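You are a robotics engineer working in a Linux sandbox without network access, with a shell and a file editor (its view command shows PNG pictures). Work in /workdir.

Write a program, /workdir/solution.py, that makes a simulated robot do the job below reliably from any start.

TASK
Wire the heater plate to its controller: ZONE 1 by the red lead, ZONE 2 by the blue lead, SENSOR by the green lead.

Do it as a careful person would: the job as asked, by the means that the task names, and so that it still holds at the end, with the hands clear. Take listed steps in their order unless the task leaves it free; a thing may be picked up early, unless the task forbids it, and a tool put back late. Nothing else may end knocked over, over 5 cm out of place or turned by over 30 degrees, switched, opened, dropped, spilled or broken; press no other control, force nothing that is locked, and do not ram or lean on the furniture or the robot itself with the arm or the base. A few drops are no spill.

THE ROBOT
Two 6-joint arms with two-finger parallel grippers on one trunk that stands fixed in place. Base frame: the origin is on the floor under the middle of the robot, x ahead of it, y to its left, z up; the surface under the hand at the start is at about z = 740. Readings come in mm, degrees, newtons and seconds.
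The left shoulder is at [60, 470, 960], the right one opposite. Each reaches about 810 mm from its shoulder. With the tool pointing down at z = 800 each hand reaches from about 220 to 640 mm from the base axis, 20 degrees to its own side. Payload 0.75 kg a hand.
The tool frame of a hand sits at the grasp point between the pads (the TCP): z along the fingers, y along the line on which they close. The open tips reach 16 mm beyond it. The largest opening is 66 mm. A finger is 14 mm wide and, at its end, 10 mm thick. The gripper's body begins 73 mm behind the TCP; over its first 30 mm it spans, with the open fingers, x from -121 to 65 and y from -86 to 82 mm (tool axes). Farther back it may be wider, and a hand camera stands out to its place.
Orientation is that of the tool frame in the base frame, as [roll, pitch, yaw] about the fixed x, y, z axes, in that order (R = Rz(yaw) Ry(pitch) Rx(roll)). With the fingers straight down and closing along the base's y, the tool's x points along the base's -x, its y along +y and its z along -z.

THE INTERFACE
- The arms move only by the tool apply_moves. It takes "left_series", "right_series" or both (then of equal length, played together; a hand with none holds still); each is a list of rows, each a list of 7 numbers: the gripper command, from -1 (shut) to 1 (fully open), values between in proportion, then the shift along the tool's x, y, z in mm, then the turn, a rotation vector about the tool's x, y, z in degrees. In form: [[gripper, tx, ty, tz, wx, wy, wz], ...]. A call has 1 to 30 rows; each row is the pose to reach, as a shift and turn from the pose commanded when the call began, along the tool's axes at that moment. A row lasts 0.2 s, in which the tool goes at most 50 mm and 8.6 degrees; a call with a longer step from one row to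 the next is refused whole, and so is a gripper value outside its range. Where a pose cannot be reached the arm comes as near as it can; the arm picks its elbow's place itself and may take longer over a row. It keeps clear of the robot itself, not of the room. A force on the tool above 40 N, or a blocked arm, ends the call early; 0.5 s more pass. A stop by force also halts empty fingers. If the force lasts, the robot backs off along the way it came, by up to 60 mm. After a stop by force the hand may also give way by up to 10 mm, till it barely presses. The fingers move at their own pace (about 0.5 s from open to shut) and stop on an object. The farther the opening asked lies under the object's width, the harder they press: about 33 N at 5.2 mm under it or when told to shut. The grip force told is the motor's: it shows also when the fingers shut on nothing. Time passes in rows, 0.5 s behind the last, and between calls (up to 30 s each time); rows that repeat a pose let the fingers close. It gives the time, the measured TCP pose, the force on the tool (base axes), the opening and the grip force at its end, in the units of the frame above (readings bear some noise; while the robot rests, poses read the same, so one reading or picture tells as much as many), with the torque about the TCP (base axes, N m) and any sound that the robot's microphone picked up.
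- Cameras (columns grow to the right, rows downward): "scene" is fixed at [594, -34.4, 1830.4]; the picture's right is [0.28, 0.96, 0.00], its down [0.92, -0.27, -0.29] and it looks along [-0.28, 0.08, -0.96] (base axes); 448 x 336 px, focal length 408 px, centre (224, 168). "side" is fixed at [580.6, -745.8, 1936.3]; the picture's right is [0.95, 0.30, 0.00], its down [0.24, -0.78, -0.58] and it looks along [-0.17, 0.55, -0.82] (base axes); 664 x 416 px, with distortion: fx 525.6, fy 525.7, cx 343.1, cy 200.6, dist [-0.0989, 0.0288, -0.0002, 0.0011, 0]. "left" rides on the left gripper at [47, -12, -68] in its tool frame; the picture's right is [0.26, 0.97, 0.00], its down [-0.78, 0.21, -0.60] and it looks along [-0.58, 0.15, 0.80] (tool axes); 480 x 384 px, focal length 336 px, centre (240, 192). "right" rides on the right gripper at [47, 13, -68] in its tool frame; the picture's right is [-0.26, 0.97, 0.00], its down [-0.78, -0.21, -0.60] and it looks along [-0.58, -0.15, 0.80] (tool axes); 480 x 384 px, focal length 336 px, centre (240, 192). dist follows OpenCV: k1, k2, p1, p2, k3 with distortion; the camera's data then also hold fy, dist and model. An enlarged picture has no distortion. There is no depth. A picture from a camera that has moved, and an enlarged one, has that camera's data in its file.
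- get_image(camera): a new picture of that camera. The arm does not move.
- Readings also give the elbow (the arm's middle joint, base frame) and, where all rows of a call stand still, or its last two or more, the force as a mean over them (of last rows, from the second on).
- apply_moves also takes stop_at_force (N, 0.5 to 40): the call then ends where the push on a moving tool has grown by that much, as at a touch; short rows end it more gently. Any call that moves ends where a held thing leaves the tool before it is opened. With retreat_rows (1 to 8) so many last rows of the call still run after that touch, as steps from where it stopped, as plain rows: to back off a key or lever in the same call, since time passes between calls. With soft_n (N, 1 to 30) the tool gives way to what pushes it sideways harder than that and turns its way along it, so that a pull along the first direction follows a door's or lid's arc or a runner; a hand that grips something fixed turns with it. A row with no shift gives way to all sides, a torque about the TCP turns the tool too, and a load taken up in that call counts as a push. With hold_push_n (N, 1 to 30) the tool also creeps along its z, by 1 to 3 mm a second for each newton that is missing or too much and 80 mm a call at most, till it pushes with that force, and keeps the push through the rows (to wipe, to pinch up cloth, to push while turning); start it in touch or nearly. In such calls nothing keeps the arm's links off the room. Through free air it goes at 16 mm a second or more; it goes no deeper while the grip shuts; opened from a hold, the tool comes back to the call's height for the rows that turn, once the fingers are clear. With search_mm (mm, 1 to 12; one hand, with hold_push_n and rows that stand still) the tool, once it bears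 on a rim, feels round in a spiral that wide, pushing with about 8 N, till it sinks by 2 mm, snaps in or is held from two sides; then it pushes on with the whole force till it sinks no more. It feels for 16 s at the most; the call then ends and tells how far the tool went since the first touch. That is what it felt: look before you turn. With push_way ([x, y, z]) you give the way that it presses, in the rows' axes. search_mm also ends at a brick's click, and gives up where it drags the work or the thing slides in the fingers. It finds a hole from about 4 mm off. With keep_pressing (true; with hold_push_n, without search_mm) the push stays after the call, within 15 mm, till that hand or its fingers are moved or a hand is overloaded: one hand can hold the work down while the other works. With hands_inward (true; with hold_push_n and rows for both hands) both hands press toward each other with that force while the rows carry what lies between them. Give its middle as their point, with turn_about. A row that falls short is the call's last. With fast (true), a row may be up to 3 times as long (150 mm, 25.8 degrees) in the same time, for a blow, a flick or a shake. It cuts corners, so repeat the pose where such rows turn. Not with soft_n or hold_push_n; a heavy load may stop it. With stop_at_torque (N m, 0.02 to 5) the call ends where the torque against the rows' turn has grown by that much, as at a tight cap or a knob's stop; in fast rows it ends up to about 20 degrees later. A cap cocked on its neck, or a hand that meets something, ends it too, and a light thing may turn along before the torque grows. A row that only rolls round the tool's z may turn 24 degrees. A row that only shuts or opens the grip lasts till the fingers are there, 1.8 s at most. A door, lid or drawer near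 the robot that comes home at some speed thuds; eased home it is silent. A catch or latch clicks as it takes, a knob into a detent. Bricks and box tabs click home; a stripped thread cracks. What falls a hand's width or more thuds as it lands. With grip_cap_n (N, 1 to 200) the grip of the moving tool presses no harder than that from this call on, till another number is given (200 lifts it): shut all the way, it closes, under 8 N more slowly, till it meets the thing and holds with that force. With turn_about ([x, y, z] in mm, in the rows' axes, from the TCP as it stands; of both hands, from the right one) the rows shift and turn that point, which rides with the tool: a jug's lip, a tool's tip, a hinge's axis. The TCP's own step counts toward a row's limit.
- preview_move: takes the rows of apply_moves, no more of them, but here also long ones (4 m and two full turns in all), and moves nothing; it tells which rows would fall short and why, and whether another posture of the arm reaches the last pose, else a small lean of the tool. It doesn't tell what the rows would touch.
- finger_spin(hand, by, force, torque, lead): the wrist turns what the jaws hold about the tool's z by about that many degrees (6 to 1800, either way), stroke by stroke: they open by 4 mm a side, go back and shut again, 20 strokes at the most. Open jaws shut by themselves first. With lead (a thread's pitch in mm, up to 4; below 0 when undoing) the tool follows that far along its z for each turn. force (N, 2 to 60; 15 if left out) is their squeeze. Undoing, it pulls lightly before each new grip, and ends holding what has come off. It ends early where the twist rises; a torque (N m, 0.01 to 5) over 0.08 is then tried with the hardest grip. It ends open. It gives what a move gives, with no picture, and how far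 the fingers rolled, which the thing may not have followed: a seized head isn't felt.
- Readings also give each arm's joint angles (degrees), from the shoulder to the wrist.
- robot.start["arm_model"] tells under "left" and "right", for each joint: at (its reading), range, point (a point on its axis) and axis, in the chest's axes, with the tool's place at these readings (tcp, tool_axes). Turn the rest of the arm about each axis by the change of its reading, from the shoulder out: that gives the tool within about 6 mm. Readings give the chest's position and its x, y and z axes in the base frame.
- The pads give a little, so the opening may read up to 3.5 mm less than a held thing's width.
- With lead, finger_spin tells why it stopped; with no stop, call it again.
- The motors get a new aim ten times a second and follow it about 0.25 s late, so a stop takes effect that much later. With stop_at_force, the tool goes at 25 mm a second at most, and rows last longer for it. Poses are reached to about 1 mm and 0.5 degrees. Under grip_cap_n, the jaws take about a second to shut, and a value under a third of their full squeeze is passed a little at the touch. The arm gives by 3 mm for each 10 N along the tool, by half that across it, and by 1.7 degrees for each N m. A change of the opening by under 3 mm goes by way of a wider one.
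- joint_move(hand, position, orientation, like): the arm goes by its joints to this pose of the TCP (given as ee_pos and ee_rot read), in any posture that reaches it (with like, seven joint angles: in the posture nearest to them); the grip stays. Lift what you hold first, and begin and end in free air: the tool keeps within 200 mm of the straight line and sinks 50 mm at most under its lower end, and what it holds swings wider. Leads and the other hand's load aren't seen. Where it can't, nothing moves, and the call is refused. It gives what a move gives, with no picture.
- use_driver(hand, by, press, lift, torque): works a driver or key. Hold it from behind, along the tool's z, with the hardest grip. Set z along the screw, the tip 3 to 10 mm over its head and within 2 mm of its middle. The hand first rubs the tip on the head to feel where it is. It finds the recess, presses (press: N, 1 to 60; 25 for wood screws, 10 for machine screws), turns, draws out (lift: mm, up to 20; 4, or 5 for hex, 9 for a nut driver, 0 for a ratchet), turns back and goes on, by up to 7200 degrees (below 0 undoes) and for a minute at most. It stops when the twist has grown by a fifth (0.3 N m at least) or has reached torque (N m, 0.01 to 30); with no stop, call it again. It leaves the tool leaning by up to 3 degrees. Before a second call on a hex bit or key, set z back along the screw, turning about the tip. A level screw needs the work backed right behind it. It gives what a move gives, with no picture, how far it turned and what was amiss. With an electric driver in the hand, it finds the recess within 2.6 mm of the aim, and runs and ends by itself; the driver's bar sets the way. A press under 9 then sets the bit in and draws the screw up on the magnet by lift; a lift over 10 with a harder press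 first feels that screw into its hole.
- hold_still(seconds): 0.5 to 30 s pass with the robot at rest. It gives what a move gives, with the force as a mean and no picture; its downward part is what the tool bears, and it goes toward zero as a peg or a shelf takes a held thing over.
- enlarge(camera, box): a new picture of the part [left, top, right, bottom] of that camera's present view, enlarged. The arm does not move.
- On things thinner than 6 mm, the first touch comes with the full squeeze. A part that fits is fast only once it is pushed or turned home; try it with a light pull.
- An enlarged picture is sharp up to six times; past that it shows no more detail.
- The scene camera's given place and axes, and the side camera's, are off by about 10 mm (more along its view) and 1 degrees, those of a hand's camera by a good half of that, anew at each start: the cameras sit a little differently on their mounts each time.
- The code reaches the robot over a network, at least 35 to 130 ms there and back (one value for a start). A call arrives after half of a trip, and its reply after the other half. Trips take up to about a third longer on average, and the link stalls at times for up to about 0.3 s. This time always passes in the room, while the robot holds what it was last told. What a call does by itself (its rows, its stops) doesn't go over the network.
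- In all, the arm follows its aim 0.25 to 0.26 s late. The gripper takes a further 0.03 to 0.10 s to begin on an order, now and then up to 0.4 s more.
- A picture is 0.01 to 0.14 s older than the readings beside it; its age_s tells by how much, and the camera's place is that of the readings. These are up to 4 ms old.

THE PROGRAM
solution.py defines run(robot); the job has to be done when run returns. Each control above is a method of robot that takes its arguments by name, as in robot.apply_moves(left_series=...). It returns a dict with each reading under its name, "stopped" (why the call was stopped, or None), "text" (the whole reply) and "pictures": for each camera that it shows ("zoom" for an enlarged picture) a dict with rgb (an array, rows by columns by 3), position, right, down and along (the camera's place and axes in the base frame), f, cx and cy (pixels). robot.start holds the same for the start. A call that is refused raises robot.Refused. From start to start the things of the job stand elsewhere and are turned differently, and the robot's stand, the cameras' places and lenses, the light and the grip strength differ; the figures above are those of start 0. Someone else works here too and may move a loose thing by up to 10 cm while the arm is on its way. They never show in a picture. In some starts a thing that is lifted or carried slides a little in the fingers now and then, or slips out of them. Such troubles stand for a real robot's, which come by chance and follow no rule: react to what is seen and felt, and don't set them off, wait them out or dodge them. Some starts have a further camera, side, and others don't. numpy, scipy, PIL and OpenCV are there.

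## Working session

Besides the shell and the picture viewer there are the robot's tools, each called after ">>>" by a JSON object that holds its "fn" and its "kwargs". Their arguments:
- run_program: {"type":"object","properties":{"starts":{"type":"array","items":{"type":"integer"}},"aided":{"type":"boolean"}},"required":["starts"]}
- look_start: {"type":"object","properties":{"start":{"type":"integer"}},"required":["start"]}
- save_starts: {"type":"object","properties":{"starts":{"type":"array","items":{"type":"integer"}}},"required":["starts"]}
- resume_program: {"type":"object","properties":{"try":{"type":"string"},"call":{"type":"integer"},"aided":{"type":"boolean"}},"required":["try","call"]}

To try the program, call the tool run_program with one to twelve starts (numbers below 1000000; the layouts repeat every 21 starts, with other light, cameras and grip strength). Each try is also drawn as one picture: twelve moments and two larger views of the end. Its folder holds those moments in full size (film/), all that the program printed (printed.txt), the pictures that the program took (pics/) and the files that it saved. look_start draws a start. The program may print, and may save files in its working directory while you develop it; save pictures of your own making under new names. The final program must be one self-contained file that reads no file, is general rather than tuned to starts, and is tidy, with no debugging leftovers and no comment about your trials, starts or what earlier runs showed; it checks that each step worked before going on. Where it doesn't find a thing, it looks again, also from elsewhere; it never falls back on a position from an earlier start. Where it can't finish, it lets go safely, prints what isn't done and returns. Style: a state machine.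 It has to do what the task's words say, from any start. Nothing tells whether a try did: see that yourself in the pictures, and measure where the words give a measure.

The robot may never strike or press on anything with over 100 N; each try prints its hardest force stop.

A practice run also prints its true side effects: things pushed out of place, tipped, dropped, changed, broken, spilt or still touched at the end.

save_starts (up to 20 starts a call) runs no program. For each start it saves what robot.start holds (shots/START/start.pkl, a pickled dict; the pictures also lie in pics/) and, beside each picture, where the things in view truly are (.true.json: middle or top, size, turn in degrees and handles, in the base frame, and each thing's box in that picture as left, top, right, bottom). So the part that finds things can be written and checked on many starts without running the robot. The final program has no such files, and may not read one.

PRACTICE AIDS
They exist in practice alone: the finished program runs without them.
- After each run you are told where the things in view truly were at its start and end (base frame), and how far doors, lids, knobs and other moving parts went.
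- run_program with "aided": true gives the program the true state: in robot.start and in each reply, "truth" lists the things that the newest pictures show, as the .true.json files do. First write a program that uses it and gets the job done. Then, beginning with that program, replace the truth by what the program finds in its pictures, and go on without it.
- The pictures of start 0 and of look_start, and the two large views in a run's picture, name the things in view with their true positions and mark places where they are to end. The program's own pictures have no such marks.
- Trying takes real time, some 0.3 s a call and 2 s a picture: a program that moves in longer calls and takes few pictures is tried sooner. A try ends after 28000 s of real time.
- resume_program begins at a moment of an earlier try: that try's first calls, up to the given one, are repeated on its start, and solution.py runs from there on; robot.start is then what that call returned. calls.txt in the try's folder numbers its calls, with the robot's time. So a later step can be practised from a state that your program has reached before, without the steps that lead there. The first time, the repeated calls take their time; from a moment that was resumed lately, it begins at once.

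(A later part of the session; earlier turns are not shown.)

```bash
cd /workdir/dev; cat geo.py hand.py arm.py
```

```text
import collections
import contextlib
import copy
import functools
import itertools

import cv2
import numpy as np
from scipy.ndimage import gaussian_filter1d, map_coordinates
from scipy.spatial.distance import cdist
from scipy.spatial.transform import Rotation

TABLE_Z = 740.0
UP = np.array([0.0, 0.0, 1.0])


def unit(v):
    return v / np.maximum(np.linalg.norm(v, axis=-1, keepdims=True), 1e-9)


def turn(rotvec):
    return Rotation.from_rotvec(rotvec, degrees=True).as_matrix()


def turn_of(matrix):
    return Rotation.from_matrix(matrix).as_rotvec(degrees=True)


class Pose:
    """A rigid transform: rotation R and place p."""

    def __init__(self, R=None, p=(0, 0, 0)):
        self.R = np.eye(3) if R is None else np.array(R, float)
        self.p = np.array(p, float)

    def __matmul__(self, other):
        return Pose(self.R @ other.R, self(other.p))

    def __call__(self, points):
        return np.asarray(points, float) @ self.R.T + self.p

    def inv(self):
        return Pose(self.R.T, -self.R.T @ self.p)

    def moved(self, shift=(0, 0, 0), rotvec=(0, 0, 0)):
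        """Shifted, and turned about its own origin, in the outer frame's axes."""
        return Pose(turn(rotvec) @ self.R, self.p + shift)

    def way_to(self, other):
        """The shift and turn with which moved gives the other pose."""
        return np.r_[other.p - self.p, turn_of(other.R @ self.R.T)]

    @property
    def yaw(self):
        return np.degrees(np.arctan2(self.R[1, 0], self.R[0, 0]))


def level(place, yaw):
    return Pose(turn([0, 0, yaw]), place)


def between(a, b, share):
    return a.moved(*np.split(a.way_to(b) * share, 2))


def steps(a, b, mm, degrees):
    """Poses from a to b, no farther apart than that."""
    shift, rotvec = np.split(a.way_to(b), 2)
    count = int(np.ceil(max(np.linalg.norm(shift) / mm, np.linalg.norm(rotvec) / degrees, 1)))
    return [between(a, b, (k + 1) / count) for k in range(count)]


def distance(a, b):
    return np.linalg.norm(a.p - b.p)


def angle_between(a, b):
    """Degrees between the x axes of two poses."""
    return np.degrees(np.arccos(np.clip(a.R[:, 0] @ b.R[:, 0], -1, 1)))


def unrolled(pose, up):
    """The pose turned about its x until its z is nearest to up."""
    left = unit(np.cross(up, pose.R[:, 0]))
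    return Pose(np.c_[pose.R[:, 0], left, np.cross(pose.R[:, 0], left)], pose.p)


class View:
    """A picture together with the pose of its camera."""

    def __init__(self, picture, pose):
        self.picture = picture
        self.rgb = picture["rgb"].astype(np.float32)
        self.grey = self.rgb.mean(2)
        self.f = picture["f"]
        self.centre = np.array([picture["cx"], picture["cy"]]) - 0.5
        self.pose = pose
        self.hidden = np.zeros(self.grey.shape, bool)

    def project(self, points):
        q = (np.asarray(points, float) - self.pose.p) @ self.pose.R
        return q[..., :2] / np.maximum(q[..., 2:], 1.0) * self.f + self.centre

    def depth(self, points):
        return (np.asarray(points, float) - self.pose.p) @ self.pose.R[:, 2]

    def ray(self, pixels):
        q = (np.asarray(pixels, float) - self.centre) / self.f
        return np.concatenate([q, np.ones_like(q[..., :1])], -1) @ self.pose.R.T

    def on_level(self, pixels, z):
        ray = self.ray(pixels)
        return self.pose.p + ray * (z - self.pose.p[2]) / np.minimum(ray[..., 2:], -1e-3)

    def sees(self, pixels, hidden=None):
        rows, cols = self.grey.shape
        x, y = np.moveaxis(np.round(pixels).astype(int), -1, 0)
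        inside = (x >= 1) & (x < cols - 1) & (y >= 1) & (y < rows - 1)
        hidden = self.hidden if hidden is None else hidden
        return inside & ~hidden[y.clip(0, rows - 1), x.clip(0, cols - 1)]


def sample(image, pixels):
    return map_coordinates(image, [pixels[..., 1], pixels[..., 0]], order=1, mode="nearest")


def edge_offsets(image, pixels, normals, reach, polarity):
    """How far along each normal the best edge lies, and its step in value.

    A polarity of 1 asks for a rise along the normal, -1 for a fall, 0 for either.
    """
    steps = np.arange(-reach - 2, reach + 2.01, 0.5)
    profile = sample(image, pixels[:, None] + steps[:, None] * normals[:, None])
    slope = gaussian_filter1d(profile, 1.6, axis=1, order=1, mode="nearest") * 6
    polarity = np.broadcast_to(polarity, len(pixels))[:, None]
    slope = np.where(polarity == 0, np.abs(slope), slope * polarity)
    peak = (slope[:, 1:-1] >= slope[:, :-2]) & (slope[:, 1:-1] > slope[:, 2:])
    liked = slope[:, 1:-1] * peak * np.exp(-0.5 * (steps[1:-1] / (reach + 1)) ** 2)
    liked[:, :3] = liked[:, -3:] = 0
    best = liked.argmax(1) + 1
    rows = np.arange(len(pixels))
    a, b, c = slope[rows, best - 1], slope[rows, best], slope[rows, best + 1]
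    fine = np.clip(0.5 * (a - c) / np.minimum(a - 2 * b + c, -1e-6), -0.5, 0.5)
    return steps[best] + 0.5 * fine, np.where(liked.max(1) > 0, b, 0)


def variances(*spread):
    return np.diag(np.square(np.array(spread, float)))


def fit_pose(pose, match, prior, covariance, reaches, noise=1.0):
    """Moves a model until its outline lies on the edges found by match(pose, reach).

    match yields (view, model points, image normals, edge pixels). The prior's covariance is
    in mm along and degrees about the outer axes; noise is an edge's error in pixels. Returns
    the pose, its covariance and the number of edge points that agree with it.
    """
    weight = np.linalg.inv(covariance)
    info, agreeing = weight, 0
    for reach in reaches:
        matches = [m for m in match(pose, reach) if len(m[1])]
        for scale in (reach, 0.5 * reach, max(0.25 * reach, 0.6), max(0.15 * reach, 0.5)):
            off = pose.way_to(prior)
            info, pull, agreeing = weight.copy(), weight @ off, 0
            for view, points, normals, found in matches:
                world = pose(points)
                pixels = view.project(world)
                miss = ((found - pixels) * normals).sum(1)
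                along = np.c_[view.f * normals, -((pixels - view.centre) * normals).sum(1)]
                push = (along / view.depth(world)[:, None]) @ view.pose.R.T
                jacobian = np.c_[push, np.radians(np.cross(world - pose.p, push))]
                trust = 1.0 / (1 + (miss / scale) ** 2) ** 2 / max(scale, noise) ** 2
                info += jacobian.T @ (jacobian * trust[:, None])
                pull += jacobian.T @ (miss * trust)
                agreeing += int((np.abs(miss) < 1.0).sum())
            step = np.linalg.solve(info, pull)
            pose = pose.moved(step[:3], step[3:])
    return pose, np.linalg.inv(info), agreeing


def line_points(a, b, count):
    a, b = np.array(a, float), np.array(b, float)
    share = (np.arange(count)[:, None] + 0.5) / count
    return a + (b - a) * share, np.tile(unit(b - a), (count, 1))


def image_normals(view, world, tangents, outward):
    """Pixels of outline points, and unit normals there on the side of outward."""
    pixels = view.project(world)
    along = unit(view.project(world + 0.1 * tangents) - pixels)
    normals = np.c_[-along[:, 1], along[:, 0]]
    side = ((view.project(world + 0.1 * outward) - pixels) * normals).sum(1)
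    return pixels, normals * np.where(side < 0, -1, 1)[:, None]


def fill_hull(mask, pixels):
    hull = cv2.convexHull(np.round(np.clip(pixels, -4000, 4000)).astype(np.int32))
    cv2.fillConvexPoly(mask, hull, 1)


def grown(mask, by):
    disc = cv2.getStructuringElement(cv2.MORPH_ELLIPSE, (2 * by + 1, 2 * by + 1))
    return cv2.dilate(mask.astype(np.uint8), disc) > 0


# A finger in the tool frame, with its pad at y = 0 and its back toward +y.
FINGER_EDGES = (
    ((7.2, 2.4, 16), (13.5, 14.8, -14), (1, 0.5, 0), 16),
    ((7.2, 0, 16), (-2.4, 0, 16), (0, -1, 1), 8),
    ((-2.4, 0, 16), (-12.65, 2.7, -14), (-1, -1, 0), 16),
)
FINGER_TIP = ((7.2, 0, 16), (7.2, 2.4, 16), (-2.4, 0, 16), (-2.4, 2.4, 16))
FINGER_WAIST = ((17.7, 23.1, -34), (17.7, 4.0, -34), (-19.5, 4.0, -34), (-19.5, 23.1, -34))
FINGER_ROOT = tuple((x, y, z) for x, z in ((23.5, -44), (23.5, -58), (-26, -44), (-26, -58)) for y in (5, 27))


def on_finger(points, side, opening):
    return (np.asarray(points, float) + [0, opening / 2, 0]) * [1, side, 1]


def finger_mask(view, tool, opening, margin=4):
    mask = np.zeros(view.grey.shape, np.uint8)
    for side, part in itertools.product((-1, 1), (FINGER_TIP, FINGER_ROOT)):
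        fill_hull(mask, view.project(tool(on_finger(FINGER_WAIST + part, side, opening))))
    return grown(mask, margin)


def calibrate_mount(pictures, mount, opening):
    """The camera's pose in the tool frame, from the outline of the open fingers."""
    parts = []
    for side in (-1, 1):
        for a, b, outward, count in FINGER_EDGES:
            points, tangents = line_points(on_finger(a, side, opening), on_finger(b, side, opening), count)
            parts.append((points, tangents, np.tile(np.multiply(outward, [1, side, 1]), (count, 1))))
    points, tangents, outward = (np.concatenate(x) for x in zip(*parts))
    view = View(pictures[0], Pose(mount.R))
    brightest = np.max([p["rgb"].mean(2) for p in pictures], 0).astype(np.float32)
    nominal = Pose(p=-mount.p)

    blurred = cv2.GaussianBlur(np.log(brightest + 20), (0, 0), 2)
    _, normals = image_normals(view, nominal(points), tangents, outward)
    span = np.arange(-14, 14.1, 1.0)
    shifts = np.array(list(itertools.product(span, span, span[::2])))
    pixels = view.project(nominal(points) + shifts[:, None])
    step = sample(blurred, pixels + 4 * normals) - sample(blurred, pixels - 4 * normals)
    guess = nominal.moved(shifts[np.minimum(step, 0.8).sum(1).argmax()])

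    def match(pose, reach):
        pixels, normals = image_normals(view, pose(points), tangents, outward)
        offsets, strength = edge_offsets(brightest, pixels, normals, reach, 1)
        good = view.sees(pixels) & (strength > 8)
        yield view, points[good], normals[good], (pixels + offsets[:, None] * normals)[good]

    pose, _, agreeing = fit_pose(guess, match, nominal, variances(10, 10, 10, 0.5, 0.5, 0.5), (8, 5, 3, 2))
    return pose.inv() @ view.pose, agreeing / len(points)


# Degrees by which each joint trails its command before its friction lets it follow, and more for each m of reach.
PLAY = np.array([0.18, 0.56, 0.2, 0.16, 0.27, 0.16])
PLAY_BY_REACH = np.array([0, 1.28, 0.55, 0, 0, 0])
# Degrees from which each joint comes up to a goal that it is to go on from.
RUN_UP = np.array([0.2, 0.7, 0.55, 0.25, 0.3, 0.25])
# Degrees by which each joint gives for each N m.
GIVE = np.array([0.33, 0.22, 0.14, 0.8, 0.33, 0.5])
FULL_OPENING = 66.0
POINTING_DOWN = np.diag([-1.0, 1.0, -1.0])


class Stopped(Exception):
    """A move ended before its goal."""


def leaning(tilt):
    """Fingers down, their tips swung forward by tilt."""
    return turn([0, -tilt, 0]) @ POINTING_DOWN


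def picture_pose(picture):
    axes = np.array([picture["right"], picture["down"], picture["along"]]).T
    return Pose(Rotation.from_matrix(axes).as_matrix(), picture["position"])


class Link:
    """The robot, its latest readings and what it has heard."""

    def __init__(self, robot):
        self.robot, self.reading, self.heard = robot, robot.start, ""

    def play(self, hand, rows, **options):
        self.reading = self.robot.apply_moves(**{hand + "_series": rows}, **options)
        self.heard += str(self.reading.get("heard") or "")
        return self.reading["stopped"]


class Arm:
    """One arm with its camera. Poses are the tool's true ones, as far as they are known."""

    def __init__(self, link, name):
        start = link.reading
        self.link, self.name = link, name
        self.side = 1 if name == "left" else -1
        self.chain = Chain(start["arm_model"][name], Pose(np.array(start["chest axes"]).T, start["chest position"]))
        self.error = Pose()
        self.commanded = self.last_look = self.read
        self.lead = np.zeros(6)
        self.grip = 1.0
        self.open_pictures = [start["pictures"][name]]
        self.mount = self.read.inv() @ picture_pose(self.open_pictures[0])

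    @property
    def joints(self):
        return np.array(self.link.reading[self.name + "_joint angles"])[self.chain.used]

    @property
    def read(self):
        return self.chain.as_read(self.joints)

    @property
    def tool(self):
        pose = self.chain.forward(self.joints)[0]
        return Pose(pose.R @ self.error.R, pose.p + self.error.p)

    @property
    def opening(self):
        return self.link.reading[self.name + "_grip_width"]

    def nudge(self, change):
        self.error = self.error.moved(change[:3], self.tool.R.T @ change[3:])

    def inverse(self, tool, near):
        return self.chain.inverse(Pose(tool.R @ self.error.R.T, tool.p - self.error.p), near)

    def reaches(self, tool):
        joints, miss = self.inverse(tool, self.chain.rest)
        return miss < 1 and np.abs(joints[:, None] - self.chain.limits).min() > 4

    def halfway(self, goal):
        """The pose halfway to the goal, turned the way round that doesn't wind the wrist up."""
        middle, joints = between(self.tool, goal, 0.5), self.inverse(goal, self.chain.rest)[0]
        if abs(joints[-1] - self.joints[-1]) < 120:
            return middle
        return Pose(self.chain.forward((self.joints + joints) / 2)[0].R, middle.p)

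    def send(self, rows, **options):
        stopped = self.link.play(self.name, rows, **options)
        if stopped:
            self.commanded, self.lead = self.read, np.zeros(6)
            raise Stopped(stopped)

    def command(self, aims):
        """Commands these sets of joint angles, one after the other."""
        poses = [self.commanded]
        for aim in aims:
            poses += steps(poses[-1], self.chain.as_read(aim), 45, 8)
        for first in range(1, len(poses), 30):
            part = poses[first:first + 30]
            rows = [self.commanded.inv() @ pose for pose in part]
            rows = [[float(x) for x in (self.grip, *row.p, *turn_of(row.R))] for row in rows]
            self.send(rows)
            self.commanded = part[-1]

    def move(self, *goals, pace=30.0, way=None):
        """Goes through the goals in straight lines, leading each joint by its play.

        With way, the last goal is reached so that the arm is ready to go on in that direction.
        """
        joints, last, aims = self.joints, self.tool, []
        self.commanded = self.chain.as_read(joints + self.lead)
        for goal in goals:
            for pose in steps(last, goal, pace, 6):
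                ahead = self.inverse(pose, joints)[0]
                play = PLAY + PLAY_BY_REACH * np.linalg.norm((pose.p - self.chain.shoulder)[:2]) / 1000
                self.lead = play * np.sign(np.where(np.abs(ahead - joints) > 0.03, ahead - joints, self.lead))
                joints = ahead
                aims.append(joints + self.lead)
            last = goal
        if way is not None:
            self.lead = play * np.sign(np.linalg.solve(self.chain.forward(joints)[1], np.r_[way, 0, 0, 0]))
            behind = -self.lead - np.sign(self.lead) * RUN_UP
            aims[-1:] = [joints + behind + (self.lead - behind) * share for share in (0, 0, 0, 0.45, 0.75, 0.9, 1)]
        self.command(aims)

    def press(self, goal, force):
        """Goes on to a near goal, and bears on what it meets there with that force."""
        joints = self.inverse(goal, self.joints)[0]
        torques = np.degrees(self.chain.forward(joints)[1][:3].T @ force) / 1000
        self.command([joints + self.lead + GIVE * torques])

    def relax(self):
        self.lead = np.zeros(6)
        self.command([self.joints])

    def set_opening(self, width):
        grip = float(np.clip(2 * width / FULL_OPENING - 1, -1, 1))
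        if grip != self.grip:
            self.grip = grip
            self.send([[grip, 0, 0, 0, 0, 0, 0]])

    def pinch(self):
        """Sinks till the fingertips bear lightly on the table, and shuts them there."""
        grips, self.grip = [self.grip] * 14 + [-1.0] * 4, -1.0
        self.send([[grip, 0, 0, 0, 0, 0, 0] for grip in grips], hold_push_n=3, push_way=(-self.tool.R[2]).tolist())

    def calibrate(self):
        mount, quality = calibrate_mount(self.open_pictures, self.mount, self.opening)
        if quality > 0.5:
            self.mount = mount

    def picture(self):
        return self.link.robot.get_image(camera=self.name)["pictures"][self.name]

    def view_of(self, picture):
        view = View(picture, self.tool @ self.mount)
        view.hidden = finger_mask(view, self.tool, self.opening)
        return view

    def look(self):
        return self.view_of(self.picture())
```

```bash
cd /workdir/dev; cat world.py plan.py
```

```text
class Device:
    """A box with three labelled sockets in its front."""

    def __init__(self, name, model, size):
        self.name, self.model = name, model
        depth, width, height = size
        self.box = np.array([(0, -width / 2, TABLE_Z - SOCKET_Z), (depth, width / 2, TABLE_Z + height - SOCKET_Z)])
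        self.pose = None
        self.sockets = {}
        self.seated = set()

    def nudge(self, change):
        if self.pose is not None:
            self.pose = self.pose.moved(change[:3], change[3:])

    def socket(self, colour):
        return self.pose @ Pose(p=self.sockets[colour])

    def gap(self, points):
        """The least distance of the points from the box and the plugs in it; negative inside."""
        if self.pose is None:
            return np.inf
        points = self.pose.inv()(points)
        outside = np.maximum(self.box[0] - points, points - self.box[1])
        gaps = [np.linalg.norm(np.maximum(outside, 0), axis=1) + np.minimum(outside.max(1), 0)]
        for colour in self.seated:
            offset = points - self.sockets[colour]
            offset[:, 0] -= offset[:, 0].clip(-50, 0)
            gaps.append(np.linalg.norm(offset, axis=1) - PLUG_RADIUS)
        return np.min(gaps)


class Belief:
    """A Kalman filter over the devices' poses, the joints' offsets and what error is left in the hands' poses."""

    def __init__(self, arms, devices):
        priors = dict.fromkeys(arms + devices, (5, 5, 5, 1, 1, 1))
        priors.update((arm.chain, (1.3, 0.9, 1.1, 3, 2, 2.4)) for arm in arms)
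        self.rows = {member: slice(6 * k, 6 * k + 6) for k, member in enumerate(priors)}
        self.covariance = variances(*np.concatenate(list(priors.values())))

    def place(self, device, seen):
        """Starts afresh with a device that stands on the table about where it was seen."""
        device.pose = level((*seen.p[:2], SOCKET_Z), seen.yaw)
        rows = self.rows[device]
        self.covariance[rows] = self.covariance[:, rows] = 0
        self.covariance[rows, rows] = variances(25, 25, 0.5, 0.2, 0.2, 10)

    def observe(self, arm, device, view, seen=None):
        """Corrects hand and device by a picture of the face; False if the face isn't where expected."""
        shift, rotvec = map(np.linalg.norm, np.split(arm.last_look.way_to(arm.read), 2))
        drift = [min(0.6 + 0.025 * shift + 0.06 * rotvec, 5)] * 3 + [min(0.15 + 0.002 * shift + 0.01 * rotvec, 1)] * 3
        self.covariance[self.rows[arm], self.rows[arm]] += variances(*drift)
        arm.last_look = arm.read

        effect = np.zeros((6, len(self.covariance)))
        effect[:, self.rows[device]] = np.eye(6)
        effect[:, self.rows[arm]] = -np.eye(6)
        effect[:, self.rows[arm]][:3, 3:] = np.radians(np.cross(np.eye(3), device.pose.p - arm.tool.p))
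        effect[:, self.rows[arm.chain]] = effect[:, self.rows[arm]] @ arm.chain.forward(arm.joints)[1]
        before = effect @ self.covariance @ effect.T
        if seen is None:
            pose, after, agreeing, in_view = track_face(view, device.model, device.pose, before)
        else:
            pose, after, agreeing, in_view = fit_face(view, device.model, seen, device.pose, before, (3, 2, 2), 2.5)
        if agreeing < max(16, 0.55 * in_view):
            return False

        gain = self.covariance @ effect.T @ np.linalg.inv(before)
        change = gain @ device.pose.way_to(pose)
        self.covariance -= gain @ (before - after) @ gain.T
        for member, rows in self.rows.items():
            member.nudge(change[rows])
        view.pose = arm.tool @ arm.mount
        return True


LEADS = {"red": "ZONE 1", "blue": "ZONE 2", "green": "SENSOR"}
LEAD_LENGTH = 530.0
BOW_MARGIN = 55.0
OPEN_X, OPEN_Y = (290, 470), (-390, 480)


def lead_line(a, b):
    """How a lead runs between plugs with these poses, seen from above."""
    t = np.linspace(0, 1, 30)[:, None]
    weights = np.hstack([(1 - t) ** 3, 3 * (1 - t) ** 2 * t, 3 * (1 - t) * t ** 2, t ** 3])
    for bulge in range(60, 400, 20):
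        guides = [BOOT_END, BOOT_END - (bulge, 0, 0)]
        line = weights @ np.r_[a(guides), b(guides[::-1])][:, :2]
        if np.linalg.norm(np.diff(line, axis=0), axis=1).sum() > LEAD_LENGTH:
            break
    return line


def nearness(places, others, scale):
    return sum(np.exp(-(cdist(places, other).min() / scale) ** 2) for other in others)


class Leads:
    """Where the loose plugs were last seen, and from that how the leads lie."""

    def __init__(self, devices):
        self.devices = devices
        self.loose = {colour: [] for colour in LEADS}

    def seated(self, colour):
        return [device.socket(colour) for device in self.devices if colour in device.seated]

    def all_known(self):
        return all(len(self.loose[colour] + self.seated(colour)) == 2 for colour in LEADS)

    def remember(self, colour, plug):
        self.forget(colour, plug)
        farthest_first = sorted(self.loose[colour], key=lambda other: -distance(other, plug))
        self.loose[colour] = ([plug] + farthest_first)[:2 - len(self.seated(colour))]

    def forget(self, colour, plug):
        self.loose[colour] = [other for other in self.loose[colour] if distance(other, plug) > 130]

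    def bow_gap(self, colour, plug):
        """How far a plug lies outside the bow that this lead makes once it is wired."""
        a, b = (device.socket(colour) for device in self.devices)
        outline = np.r_[[a.p[:2]], lead_line(a, b), [b.p[:2]]].astype(np.float32)
        return -cv2.pointPolygonTest(outline, plug(MIDDLE)[:2].tolist(), True)

    def under_bow(self, colour):
        """The plugs of later leads that this one would cover, with their colours."""
        later = list(LEADS)[list(LEADS).index(colour) + 1:]
        return [(other, plug) for other in later for plug in self.loose[other] if self.bow_gap(colour, plug) < BOW_MARGIN]

    def laying_cost(self, colour, plug):
        """A function that rates new poses for this plug: best near by, in the open, its lead on no other plug."""
        earlier = list(LEADS)[:list(LEADS).index(colour)]
        ends = {other: self.loose[other] + self.seated(other) for other in LEADS}
        far_ends = [end for end in ends.pop(colour) if distance(end, plug) > 130][-1:]
        lines = [lead_line(*pair) for pair in ends.values() if len(pair) == 2]
        plugs = [[end(MIDDLE)[:2]] for other in ends for end in self.loose[other]]

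        def cost(spot):
            place = [spot(MIDDLE)[:2]]
            total = distance(spot, plug) / 100 + angle_between(spot, plug) / 30
            total += 14 * nearness(place, plugs, 60) + 5 * nearness(place, lines, 35)
            total += sum(20 * np.exp(-device.gap([spot.p]) / 40) for device in self.devices)
            for gap in (max(self.bow_gap(other, spot), -20) for other in earlier):
                total += 30 * np.exp(-gap / 35) + 6 * (gap < BOW_MARGIN + 10)
            for end in far_ends:
                span, old_span = (np.linalg.norm(pose(BOOT_END) - end(BOOT_END)) for pose in (spot, plug))
                total += 12 * nearness(lead_line(spot, end), plugs, 45)
                if self.seated(colour):
                    total += max(span - LEAD_LENGTH + 80, 0) / 3
                else:
                    total += max(span - old_span - 10, 0) / 12 + max(old_span - span, 0) / 50
            return total

        return cost

    def spots(self, colour, plug):
        """The places to lay this plug, with their costs, best first."""
        cost = self.laying_cost(colour, plug)
        grid = itertools.product(range(OPEN_X[0], OPEN_X[1] + 1, 30), range(OPEN_Y[0], OPEN_Y[1] + 1, 30), (-55, -28, 0, 28, 55))
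        spots = [level((x, y, LYING_Z), yaw) for x, y, yaw in grid]
        return sorted(((cost(spot), spot) for spot in spots if 50 < distance(spot, plug) < 330), key=lambda s: s[0])

    def hidden_end(self, colour, pieces):
        """Where a plug that isn't seen should be: past that piece of its lead that is farthest from the other end."""
        other = (self.seated(colour) + self.loose[colour] + pieces)[0]
        last = max(pieces, key=lambda piece: distance(piece @ Pose(p=(30, 0, 0)), other))
        return last @ Pose(p=(np.clip(LEAD_LENGTH + 60 - distance(last, other), 70, 250), 0, 0))

    def hauls(self, colour, plug, piece):
        """Shifts of a piece of the lead, with their costs: low for those that draw its plug into the open."""
        cost, length = self.laying_cost(colour, plug), distance(piece, plug)
        stiffness = np.exp(-(length / 170) ** 2)
        for size, heading in itertools.product((70, 130, 220, 340), range(0, 360, 20)):
            shift = size * turn([0, 0, heading])[:, 0]
            spot = piece.moved(shift)
            drawn = max(distance(spot, plug) - length, 0) * unit(spot.p - plug.p)
            end = plug.moved(stiffness * shift + (1 - stiffness) * drawn)
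            outside = np.linalg.norm(end.p[:2] - np.clip(end.p[:2], *np.transpose([OPEN_X, OPEN_Y])))
            taut = sum(max(distance(spot, socket) + length - LEAD_LENGTH, 0) for socket in self.seated(colour))
            yield cost(end) + length / 30 + (outside + taut + max(60 - distance(end, plug), 0)) / 3, shift


def block(low, high):
    """Points that fill a box."""
    spans = [np.linspace(a, b, int(np.ceil((b - a) / 24)) + 1) for a, b in zip(low, high)]
    return np.array(list(itertools.product(*spans)))


# The hand behind its fingers, in the tool frame: rail, housing, its stalk, camera and wrist.
HAND_BODY = np.concatenate([
    block((-22, -86, -100), (22, 86, -73)), block((-119, -22, -130), (-72, 22, -87)),
    block((-72, -10, -128), (-30, 10, -108)), block((40, -26, -90), (65, 26, -68)),
    block((-32, -32, -200), (32, 32, -100))])
FINGER_BODY = np.concatenate([FINGER_TIP, np.add(FINGER_TIP, FINGER_WAIST) / 2, FINGER_WAIST, FINGER_ROOT])

PICK_OPENING = 34.0
HOVER_OPENING = 52.0
TIP_SETBACK = 11.5
TIP_RISE = 2.5
HOVER = Pose(p=(25, 0, -100))
CARRY_Z = TABLE_Z + 100
PICK_ROOMS = (28, 16, 6)
SPOT_ROOM = 32
SKEWS_AND_ROLLS = ((0, 0), (-16, 0), (16, 0), (0, -12), (0, 12))
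PINCH_SKEWS = (0, -20, 20, -40, 40, -55, 55)
TILTS = (4, 10, 16, 22, 28, 34, 40, 45)


def clearance(devices, tool, opening):
    """The hand's least distance from the table and the devices. The fingers may come nearer."""
    body = tool(HAND_BODY)
    fingers = tool(np.concatenate([on_finger(FINGER_BODY, side, opening) for side in (-1, 1)]))
    return min(body[:, 2].min() - TABLE_Z, *(min(d.gap(body), d.gap(fingers) + 12) for d in devices))


def stand_clearance(tool):
    """The hand's distance from the robot's trunk and from the beam that bears its arms."""
    x, _, z = tool(HAND_BODY).T
    return np.minimum(x - 125, np.maximum(x - 182, z - 865)).min()


def rolled(degrees):
    return Pose(turn([degrees, 0, 0]))


class Grasp:
    """A way to take a plug by its barrel: the hand tilted along it, perhaps askew, rolled or facing its tail."""

    def __init__(self, tilt, skew=0, roll=0, backward=False):
        self.tilt, self.angles = tilt, np.array([tilt, skew, roll, 180 * backward])
        R = turn([0, 0, 180 * backward]) @ leaning(tilt)
        tips = np.array(FINGER_TIP) @ R.T
        rise = max(TIP_RISE, 1 + PICK_OPENING / 2 * abs(np.sin(np.radians(roll))))
        self.hold = Pose(R, (-TIP_SETBACK - tips[:, 0].max(), 0, rise - PLUG_RADIUS - tips[:, 2].min()))
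        pivot = Pose(p=(-TIP_SETBACK - 5, 0, 0))
        self.swing = pivot @ Pose(turn([0, 0, skew])) @ pivot.inv() @ rolled(roll)
        self.awkwardness = ((tilt - 25) / 14) ** 2 + (skew / 10) ** 2 + (roll / 6) ** 2 + 14 * backward

    def at(self, plug):
        return plug @ self.swing @ self.hold

    def settled(self, plug):
        """How a plug between the open fingers will sit once they have shut on it."""
        held = plug @ self.swing
        return Pose(held.R, held.p * [1, 0, 1])

    def unlike(self, other):
        return np.abs(self.angles - other.angles).sum() > 6


def pose_cost(arm, devices, tool, opening, longest, room=6):
    """Grows as a pose stretches the arm, straightens its wrist or brings the hand close to something."""
    stretch = arm.chain.stretch(tool)
    if stretch > longest:
        return np.inf
    gap, (bend, roll) = clearance(devices, tool, opening), arm.chain.wrist_angles(tool)
    margins = np.array([longest - stretch, stretch - 185, gap - room, bend - 9, 110 - roll, stand_clearance(tool)])
    if margins.min() < 0:
        return np.inf
    return np.sum((np.maximum([120, 40, 18, 14, 50, 25] - margins, 0) / [42, 25, 6, 7, 28, 12]) ** 2)


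def pick_cost(arm, devices, grasp, plug, room):
    """The cost of a grasp whose hand stays that far from the devices on its way down."""
    tool, cost = grasp.at(plug), grasp.awkwardness
    for share, opening in ((0, PICK_OPENING), (0.45, PICK_OPENING), (1, HOVER_OPENING)):
        if np.isfinite(cost):
            cost += pose_cost(arm, devices, tool @ Pose(p=share * HOVER.p), opening, 596, room) / 3
    return cost


def best_roll(arm, devices, hold, socket):
    """The cost of plugging in with this hold, and the roll about the socket's axis that serves best."""
    return min(((roll / 22) ** 2 + pose_cost(arm, devices, socket @ rolled(roll) @ hold, 28, 576), roll)
               for roll in range(-42, 43, 7))


def plug_in_options(arms, devices, socket):
    options = [(best_roll(arm, devices, Grasp(tilt).hold, socket)[0], arm, tilt) for arm in arms for tilt in TILTS[2:]]
    return [option for option in options if np.isfinite(option[0])]


def cheapest(choices, possible=lambda *choice: True):
    """Of tuples that begin with a cost, the rest of the cheapest possible one."""
    for cost, *choice in sorted(choices, key=lambda c: c[0]):
        if np.isfinite(cost) and possible(*choice):
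            return choice
    return None


def pick_choices(arms_and_grasps, devices, plug, failed, room):
    """Those of them that can take the plug and aren't like one that failed, with their costs."""
    choices = [(pick_cost(arm, devices, grasp, plug, room), arm, grasp) for arm, grasp in arms_and_grasps
               if all(arm is not other_arm or grasp.unlike(other) for other_arm, other in failed)]
    return sorted((choice for choice in choices if np.isfinite(choice[0])), key=lambda choice: choice[0])


def plan_direct(options, devices, plug, failed, room):
    """The arm and grasp that take the plug straight to its socket, or None."""
    choices = []
    for onward, arm, tilt in options:
        grasps = [(arm, Grasp(tilt, *how)) for how in SKEWS_AND_ROLLS]
        choices += [(onward + cost, arm, grasp) for cost, _, grasp in pick_choices(grasps, devices, plug, failed, room)]
    return cheapest(choices, lambda arm, grasp: arm.reaches(grasp.at(plug)))


def plan_relay(arms, options, devices, plug, failed, room, spots):
    """An arm, a grasp and one of the spots, from which the plug can then go straight to its socket."""
    grasps = [Grasp(tilt, *how, backward) for tilt, how, backward in itertools.product(TILTS, SKEWS_AND_ROLLS, (False, True))]
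    picks = pick_choices(itertools.product(arms, grasps), devices, plug, failed, room)
    picks = list(itertools.islice((pick for pick in picks if pick[1].reaches(pick[2].at(plug))), 10))
    ways_on = [(cost, arm, Grasp(tilt)) for cost, arm, tilt in options]
    choices = []
    for spot_cost, spot in spots() if picks and options else []:
        onward = min(cost + pick_cost(arm, devices, grasp, spot, SPOT_ROOM) for cost, arm, grasp in ways_on)
        if np.isfinite(onward):
            choices += [(spot_cost + (cost + onward + lay_cost(arm, devices, spot @ grasp.hold)) / 2, arm, grasp, spot)
                        for cost, arm, grasp in picks]
        if len(choices) > 500:
            break
    return cheapest(choices, lambda arm, grasp, spot: arm.reaches(spot @ grasp.hold))


def plan_haul(arms, devices, pieces, shifts):
    """An arm, a grasp, one of the pieces of lead, and where the hand is to bring that."""
    grasps, choices = [Grasp(*how) for how in itertools.product(TILTS[::2], PINCH_SKEWS)], []
    for piece in pieces:
        picks = pick_choices(itertools.product(arms, grasps), devices, piece, [], PICK_ROOMS[1])[:2]
        for (pick, arm, grasp), (cost, shift) in itertools.product(picks, shifts(piece) if picks else []):
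            goal = Grasp(min(grasp.tilt, 16), grasp.angles[1]).at(piece.moved(shift))
            choices.append((cost + (pick + lay_cost(arm, devices, goal)) / 3, arm, grasp, piece, goal))
    return cheapest(choices, lambda arm, grasp, piece, goal: arm.reaches(grasp.at(piece)) and arm.reaches(goal))


def lay_cost(arm, devices, tool):
    return pose_cost(arm, devices, tool, PICK_OPENING, 590, SPOT_ROOM)


def spot_for(arm, devices, held, spots):
    """That one of the spots on which this hand lays its plug best."""
    return min(spots, key=lambda s: s[0] + min(lay_cost(arm, devices, s[1] @ held.inv()), 1000))[1]


def route(arm, devices, goal):
    """Poses that lead to the goal over the leads and round the devices."""
    start, halfway = arm.tool, arm.halfway(goal)
    wanted = min(25, *(clearance(devices, pose, arm.opening) - 2 for pose in (start, goal)))
    routes = []
    for rise, back in ((0, 0), (0, 50), (0, 100), (60, 0), (60, 80), (0, 150), (130, 0), (130, 100)):
        height = max(start.p[2], goal.p[2], CARRY_Z) + rise
        middle = halfway.moved((-back, 0, 0))
        poses = [Pose(pose.R, (*pose.p[:2], height)) for pose in (start, middle, goal)] + [goal]
        passed = [pose for a, b in zip([start] + poses, poses) for pose in steps(a, b, 20, 10)]
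        gap = min(min(clearance(devices, pose, arm.opening) - wanted, 598 - arm.chain.stretch(pose),
                      stand_clearance(pose) + 10, arm.chain.wrist_angles(pose)[0] - 7) for pose in passed)
        if gap >= 0:
            return poses
        routes.append((-gap, poses))
    return cheapest(routes)[0]


def viewpoint(arm, devices, place, heading, lean, ahead, away):
    """A pose, about so turned and tilted, from which the hand's camera sees the place.

    The place lies about that far away, and by the angle ahead off the direction of the fingers.
    """
    sight = turn(ahead * np.array([-0.26 * arm.side, -0.97, 0])) @ UP
    choices = []
    for swing, tilt, farther in itertools.product(range(-60, 61, 15), (-10, 0, 10), (-40, 0, 40, 80)):
        R = turn([0, 0, heading + swing]) @ leaning(lean + tilt)
        tool = Pose(R, place - R @ (arm.mount.p + max(away + farther, 230) * sight))
        cost = (swing / 20) ** 2 + (tilt / 12) ** 2 + abs(farther) / 50
        choices.append((cost + 0.3 * pose_cost(arm, devices, tool, FULL_OPENING, 590, 20), tool))
    choice = cheapest(choices, arm.reaches)
    return choice and choice[0]
```

```bash
cd /workdir/dev; cat dbg.py force.py an.py seg.sh pics.py ed.py; ls ../runs | tail -30
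```

```text
# ---- debugging (not part of the final program)
import pickle, functools, traceback, time
np.set_printoptions(precision=1, suppress=True, linewidth=250)
LOG = []; OUT = open('log.txt', 'w'); CUR = {}
def say(*a): print(*a, file=OUT); OUT.flush()
def hook(owner, name):
    def deco(f):
        old = owner[name] if isinstance(owner, dict) else getattr(owner, name)
        new = functools.wraps(old)(lambda *a, **k: f(old, *a, **k))
        if isinstance(owner, dict): owner[name] = new
        else: setattr(owner, name, new)
    return deco
def P(p): return None if p is None else (p.R.copy(), p.p.copy())
def truth(name, near):
    c = sorted([t for t in CUR.get('truth') or [] if t['name'] == name], key=lambda t: np.linalg.norm(np.array(t['centre']) - near))
    return 'T%s y%d t%d' % (np.array(c[0]['centre']), c[0]['yaw'] + 90, c[0]['tilt'] - 90) if c else ''
def desc(p): return '%s y%.1f t%.1f' % (p((-16, 0, 0)), p.yaw, np.degrees(np.arcsin(p.R[2, 0])))
for n in [n for n in vars(Wiring) if n in 'calibrate read_faces locate survey choose search plan hover descend grip set_down carry align push release verify recover inspect finish measure_joints find_lead pinch draw'.split()]:
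    @hook(Wiring, n)
    def _(old, w, n=n):
        CUR['w'] = w; CUR['state'] = n; j = w.job
        say('%s %.0fs call %d' % (n.upper(), w.link.reading['time_s'], CUR.get('calls', 0)), *((j.colour, j.device.name, 'ASIDE' * j.aside) if j and n in ('plan', 'search', 'recover') else ()),
            *((j.arm.name, j.grasp.angles, j.spot and (j.spot.p[:2], round(j.spot.yaw))) if n == 'hover' else ()), *((j.crossing,) if n == 'descend' and j.crossing else ()), *((j.roll, 'D%.0f' % j.arm.chain.stretch(j.arm.tool), j.arm.joints) if n == 'align' else ()))
        if n in ('pinch', 'draw'): h = w.haul; say('  haul', h.colour, h.arm.name, h.grasp.angles, desc(h.piece), h.goal.p - h.piece.p, 'opening', h.arm.opening, 'tool', h.arm.tool.p)
        CUR.setdefault('states', collections.Counter())[n] += 1
        if CUR.get('pic', 0) > 300 and n != 'finish': say('CAP'); print('CAP'); return w.finish
        try: return old(w)
        except Exception as e: say('  !!', type(e).__name__, str(e)[:200]); raise
@hook(Link, 'play')
def _(old, link, hand, rows, **k):
    CUR['calls'] = CUR.get('calls', 0) + 1
    r = old(link, hand, rows, **k); R = link.reading; CUR['truth'] = R.get('truth')
    if len(rows) == 1 and CUR['state'] == 'grip' and not any(rows[0][1:]): say('  width', R[hand + '_grip_width'])
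    if k: say('  pinched', R[hand + '_grip_width'], R[hand + '_wrist_force'], R[hand + '_ee_pos'], R['text'][:400].replace(chr(10), ' | '))
    if R.get('heard') or r: say('  heard', R.get('heard'), (r or '')[:90])
    return r
@hook(Arm, 'command')
def _(old, arm, aims, **k):
    q0 = arm.joints
    try: return old(arm, aims, **k)
    finally:
        R = arm.link.reading; w = CUR['w']
        LOG.append(('move', arm.name, dict(state=CUR['state'], q0=q0, aims=np.array(aims), q=arm.joints, F=R[arm.name + '_wrist_force'], t=R['time_s'], stopped=R['stopped'], ee=R[arm.name + '_ee_pos'])))
        if CUR['state'] == 'push': say('   off', w.job.offset(), 'F', np.array(R[arm.name + '_wrist_force']) @ w.job.socket.R, arm.opening, truth(w.job.colour + ' plug', w.job.socket.p))
@hook(Arm, 'picture')
def _(old, arm):
    CUR['calls'] = CUR.get('calls', 0) + 1
    reply = arm.link.robot.get_image(camera=arm.name); p = reply['pictures'][arm.name]; CUR['truth'] = reply.get('truth'); w = CUR['w']; j = w.job
    CUR['pic'] = CUR.get('pic', -1) + 1
    LOG.append(('pic', arm.name, dict(n=CUR['pic'], state=CUR['state'], picture=p, truth=CUR['truth'], tool=P(arm.tool), read=P(arm.read), mount=P(arm.mount), opening=arm.opening, q=arm.joints,
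        faces=[P(d.pose) for d in w.devices], colour=j and j.colour, plug=j and P(j.plug), held=j and P(j.held), device=j and w.devices.index(j.device))))
    return p
@hook(Wiring, 'see_plug')
def _(old, w, *a):
    r = old(w, *a); j = w.job
    say('  #%d plug' % CUR['pic'], r, desc(j.plug), 'miss', j.plug.R.T @ (j.arm.tool.p - j.grasp.at(j.plug).p), truth(j.colour + ' plug', j.plug.p)); return r
@hook(globals(), 'fit_plug')
def _(old, *a, **k):
    r = old(*a, **k); CUR['q'] = r[1]; return r
@hook(Wiring, 'see_held')
def _(old, w, *a):
    r = old(w, *a); j = w.job; d = j.grasp.hold @ j.held
    say('  #%d held' % CUR['pic'], r, j.arm.opening, d.p, turn_of(d.R), 'q%.2f' % CUR['q'], truth(j.colour + ' plug', j.arm.tool.p)); return r
@hook(globals(), 'track_plug')
def _(old, *a):
    r = old(*a); CUR['tp'] = r; return r
@hook(Wiring, 'see_socket')
def _(old, w, view, device, colour):
    r = old(w, view, device, colour); say('  #%d socket' % CUR['pic'], colour, colour in device.seated, CUR['tp'] and device.socket(colour).inv()(CUR['tp'].p), 'q%.2f' % CUR['q'], truth(colour + ' plug', device.socket(colour).p)); return r
@hook(globals(), 'fit_face')
def _(old, *a, **k):
    r = old(*a, **k); CUR['face'] = r[2:]; return r
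@hook(Belief, 'observe')
def _(old, b, arm, device, *a):
    r = old(b, arm, device, *a); j = CUR['w'].job
    say('  #%d face' % CUR['pic'], r, '%d/%d' % CUR['face'], device.pose.p, '%.1f' % device.pose.yaw, 'err', arm.error.p, turn_of(arm.error.R), arm.chain.offsets, *(('off', j.offset()) if CUR['state'] == 'align' else ())); return r
@hook(globals(), 'calibrate_mount')
def _(old, *a):
    r = old(*a); say('  mount', r[0].p, turn_of(r[0].R @ a[1].R.T), round(r[1], 2)); return r
@hook(Wiring, 'note_plugs')
def _(old, w, *a):
    r = old(w, *a); say('  #%d loose' % CUR['pic'], {c[0]: [(int(p.p[0]), int(p.p[1]), int(p.yaw)) for p in v] for c, v in r.items() if v}); return r
@hook(globals(), 'run')
def _(old, robot):
    try: old(robot)
    except Exception: say(traceback.format_exc()); raise
    finally:
        pickle.dump(LOG, open('log.pkl', 'wb')); s = CUR['states']
        print('pics', CUR['pic'], {k: s[k] for k in ('search', 'hover', 'grip', 'set_down', 'push', 'recover', 'find_lead', 'draw', 'inspect') if s[k]})

@hook(Wiring, 'plan')
def _(old, w):
    j = w.job; key = (j.colour, j.device.name)
    if not j.aside and not j.in_socket and key not in CUR.setdefault('forced', set()):
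        CUR['forced'].add(key); say('FORCED', key); w.leads.forget(j.colour, j.plug); return w.find_lead
    return old(w)
"""anomalies of runs: an.py 017"""
import sys,glob,re
for f in sorted(glob.glob(f'/workdir/runs/{sys.argv[1]}*/log.txt')):
    out=[];job='';last=None
    L=[re.sub(r' +',' ',l.rstrip()).replace('[ ','[').replace('heater plate','H').replace('controller','C') for l in open(f)]
    pic=0;st='';prev=''
    for l in L:
        m=re.match(r' #(\d+)',l)
        if m: pic=int(m.group(1))
        if re.match('[A-Z_]+ ',l): prev,st=st,l.split()[0]
        if l.startswith('PLAN'):
            j=' '.join(l.split()[4:])
            if j!=job: job=j; out.append(f'\n  [{j} #{pic+1}]')
        if l.startswith(('SEARCH','SET_DOWN','RECOVER','CAP','Traceback','FIND_LEAD','DRAW')): out.append(f'{st}@{pic}')
        elif l.startswith('DESCEND') and '(' in l: out.append('wedge@%d'%pic)
        elif l.startswith('PUSH'): out.append('push')
        elif l.startswith('HOVER'): out.append('h('+' '.join(l.split()[4:9]).replace('[','').replace(']','').replace('left','L').replace('right','R')+')')
        elif l.startswith('CHOOSE') and prev=='LOCATE': out.append('NOTLOCATED@%d'%pic)
        elif ' False' in l and 'face' not in l: out.append(f'{l.split()[1]}?{st.lower()}@{pic}')
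        elif l.startswith(' heard'):
            if 'thud' in l: out.append('THUD')
            if 'stopped' in l or 'left the' in l: out.append(('F40' if 'force' in l else 'SLIP' if 'held' in l or 'left the' in l else 'STOP:'+l[:90])+':'+st.lower())
            if 'snap' in l: out.append('snap')
        elif l.startswith(' width') and not 15<float(l.split()[1])<20: out.append('W'+l.split()[1])
    print(f.split('/')[-2],' '.join(out))
#!/bin/sh
cat /workdir/runs/$1/log.txt | sed -E 's/ +/ /g; s/\[ /[/g; s/heater plate/H/; s/controller/C/; s/ True//; s/ err .*(off)/ \1/; s/ err .*$//; s/array//; s/np.float64//; s/ call [0-9]+//' | cut -c1-140 | sed -n "/#$2 /,/#$3 /p" | grep -v -E "^LOCATE|^CHOOSE|!!|^RELEASE|^VERIFY|^PLAN|^DESCEND [0-9]+s$|^GRIP"
import sys; from tl import *
L=loadlog(sys.argv[1]); pics={d['n']:(h,d) for k,h,d in L if k=='pic'}
want=[]
for a in sys.argv[3:]:
    if '-' in a: lo,hi=a.split('-'); want+=range(int(lo),int(hi)+1)
    else: want.append(int(a))
want=[n for n in want if n in pics]
mont([(255*(pics[n][1]['picture']['rgb']/255.)**0.8).astype(np.uint8) for n in want],int(sys.argv[2]),'/workdir/dev/v.png',['%d %s %s'%(n,pics[n][0],pics[n][1]['state']) for n in want])
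def sub(f,a,b):
    f='/workdir/dev/'+f; s=open(f).read(); assert s.count(a)==1,(f,a,s.count(a)); open(f,'w').write(s.replace(a,b))
def between(f,a,b,new):
    f='/workdir/dev/'+f; s=open(f).read(); i=s.index(a); j=s.index(b,i) if b else len(s); open(f,'w').write(s[:i]+new+s[j:])
018_start10
018_start11
018_start13
018_start14
018_start15
018_start17
018_start19
018_start4
018_start8
018_start9
019_start11
019_start19
019_start21
019_start22
019_start23
019_start24
019_start25
019_start26
019_start27
019_start36
019_start38
019_start9
020_start22
020_start26
020_start3
020_start8
021_start15
021_start17
021_start22
021_start3
```

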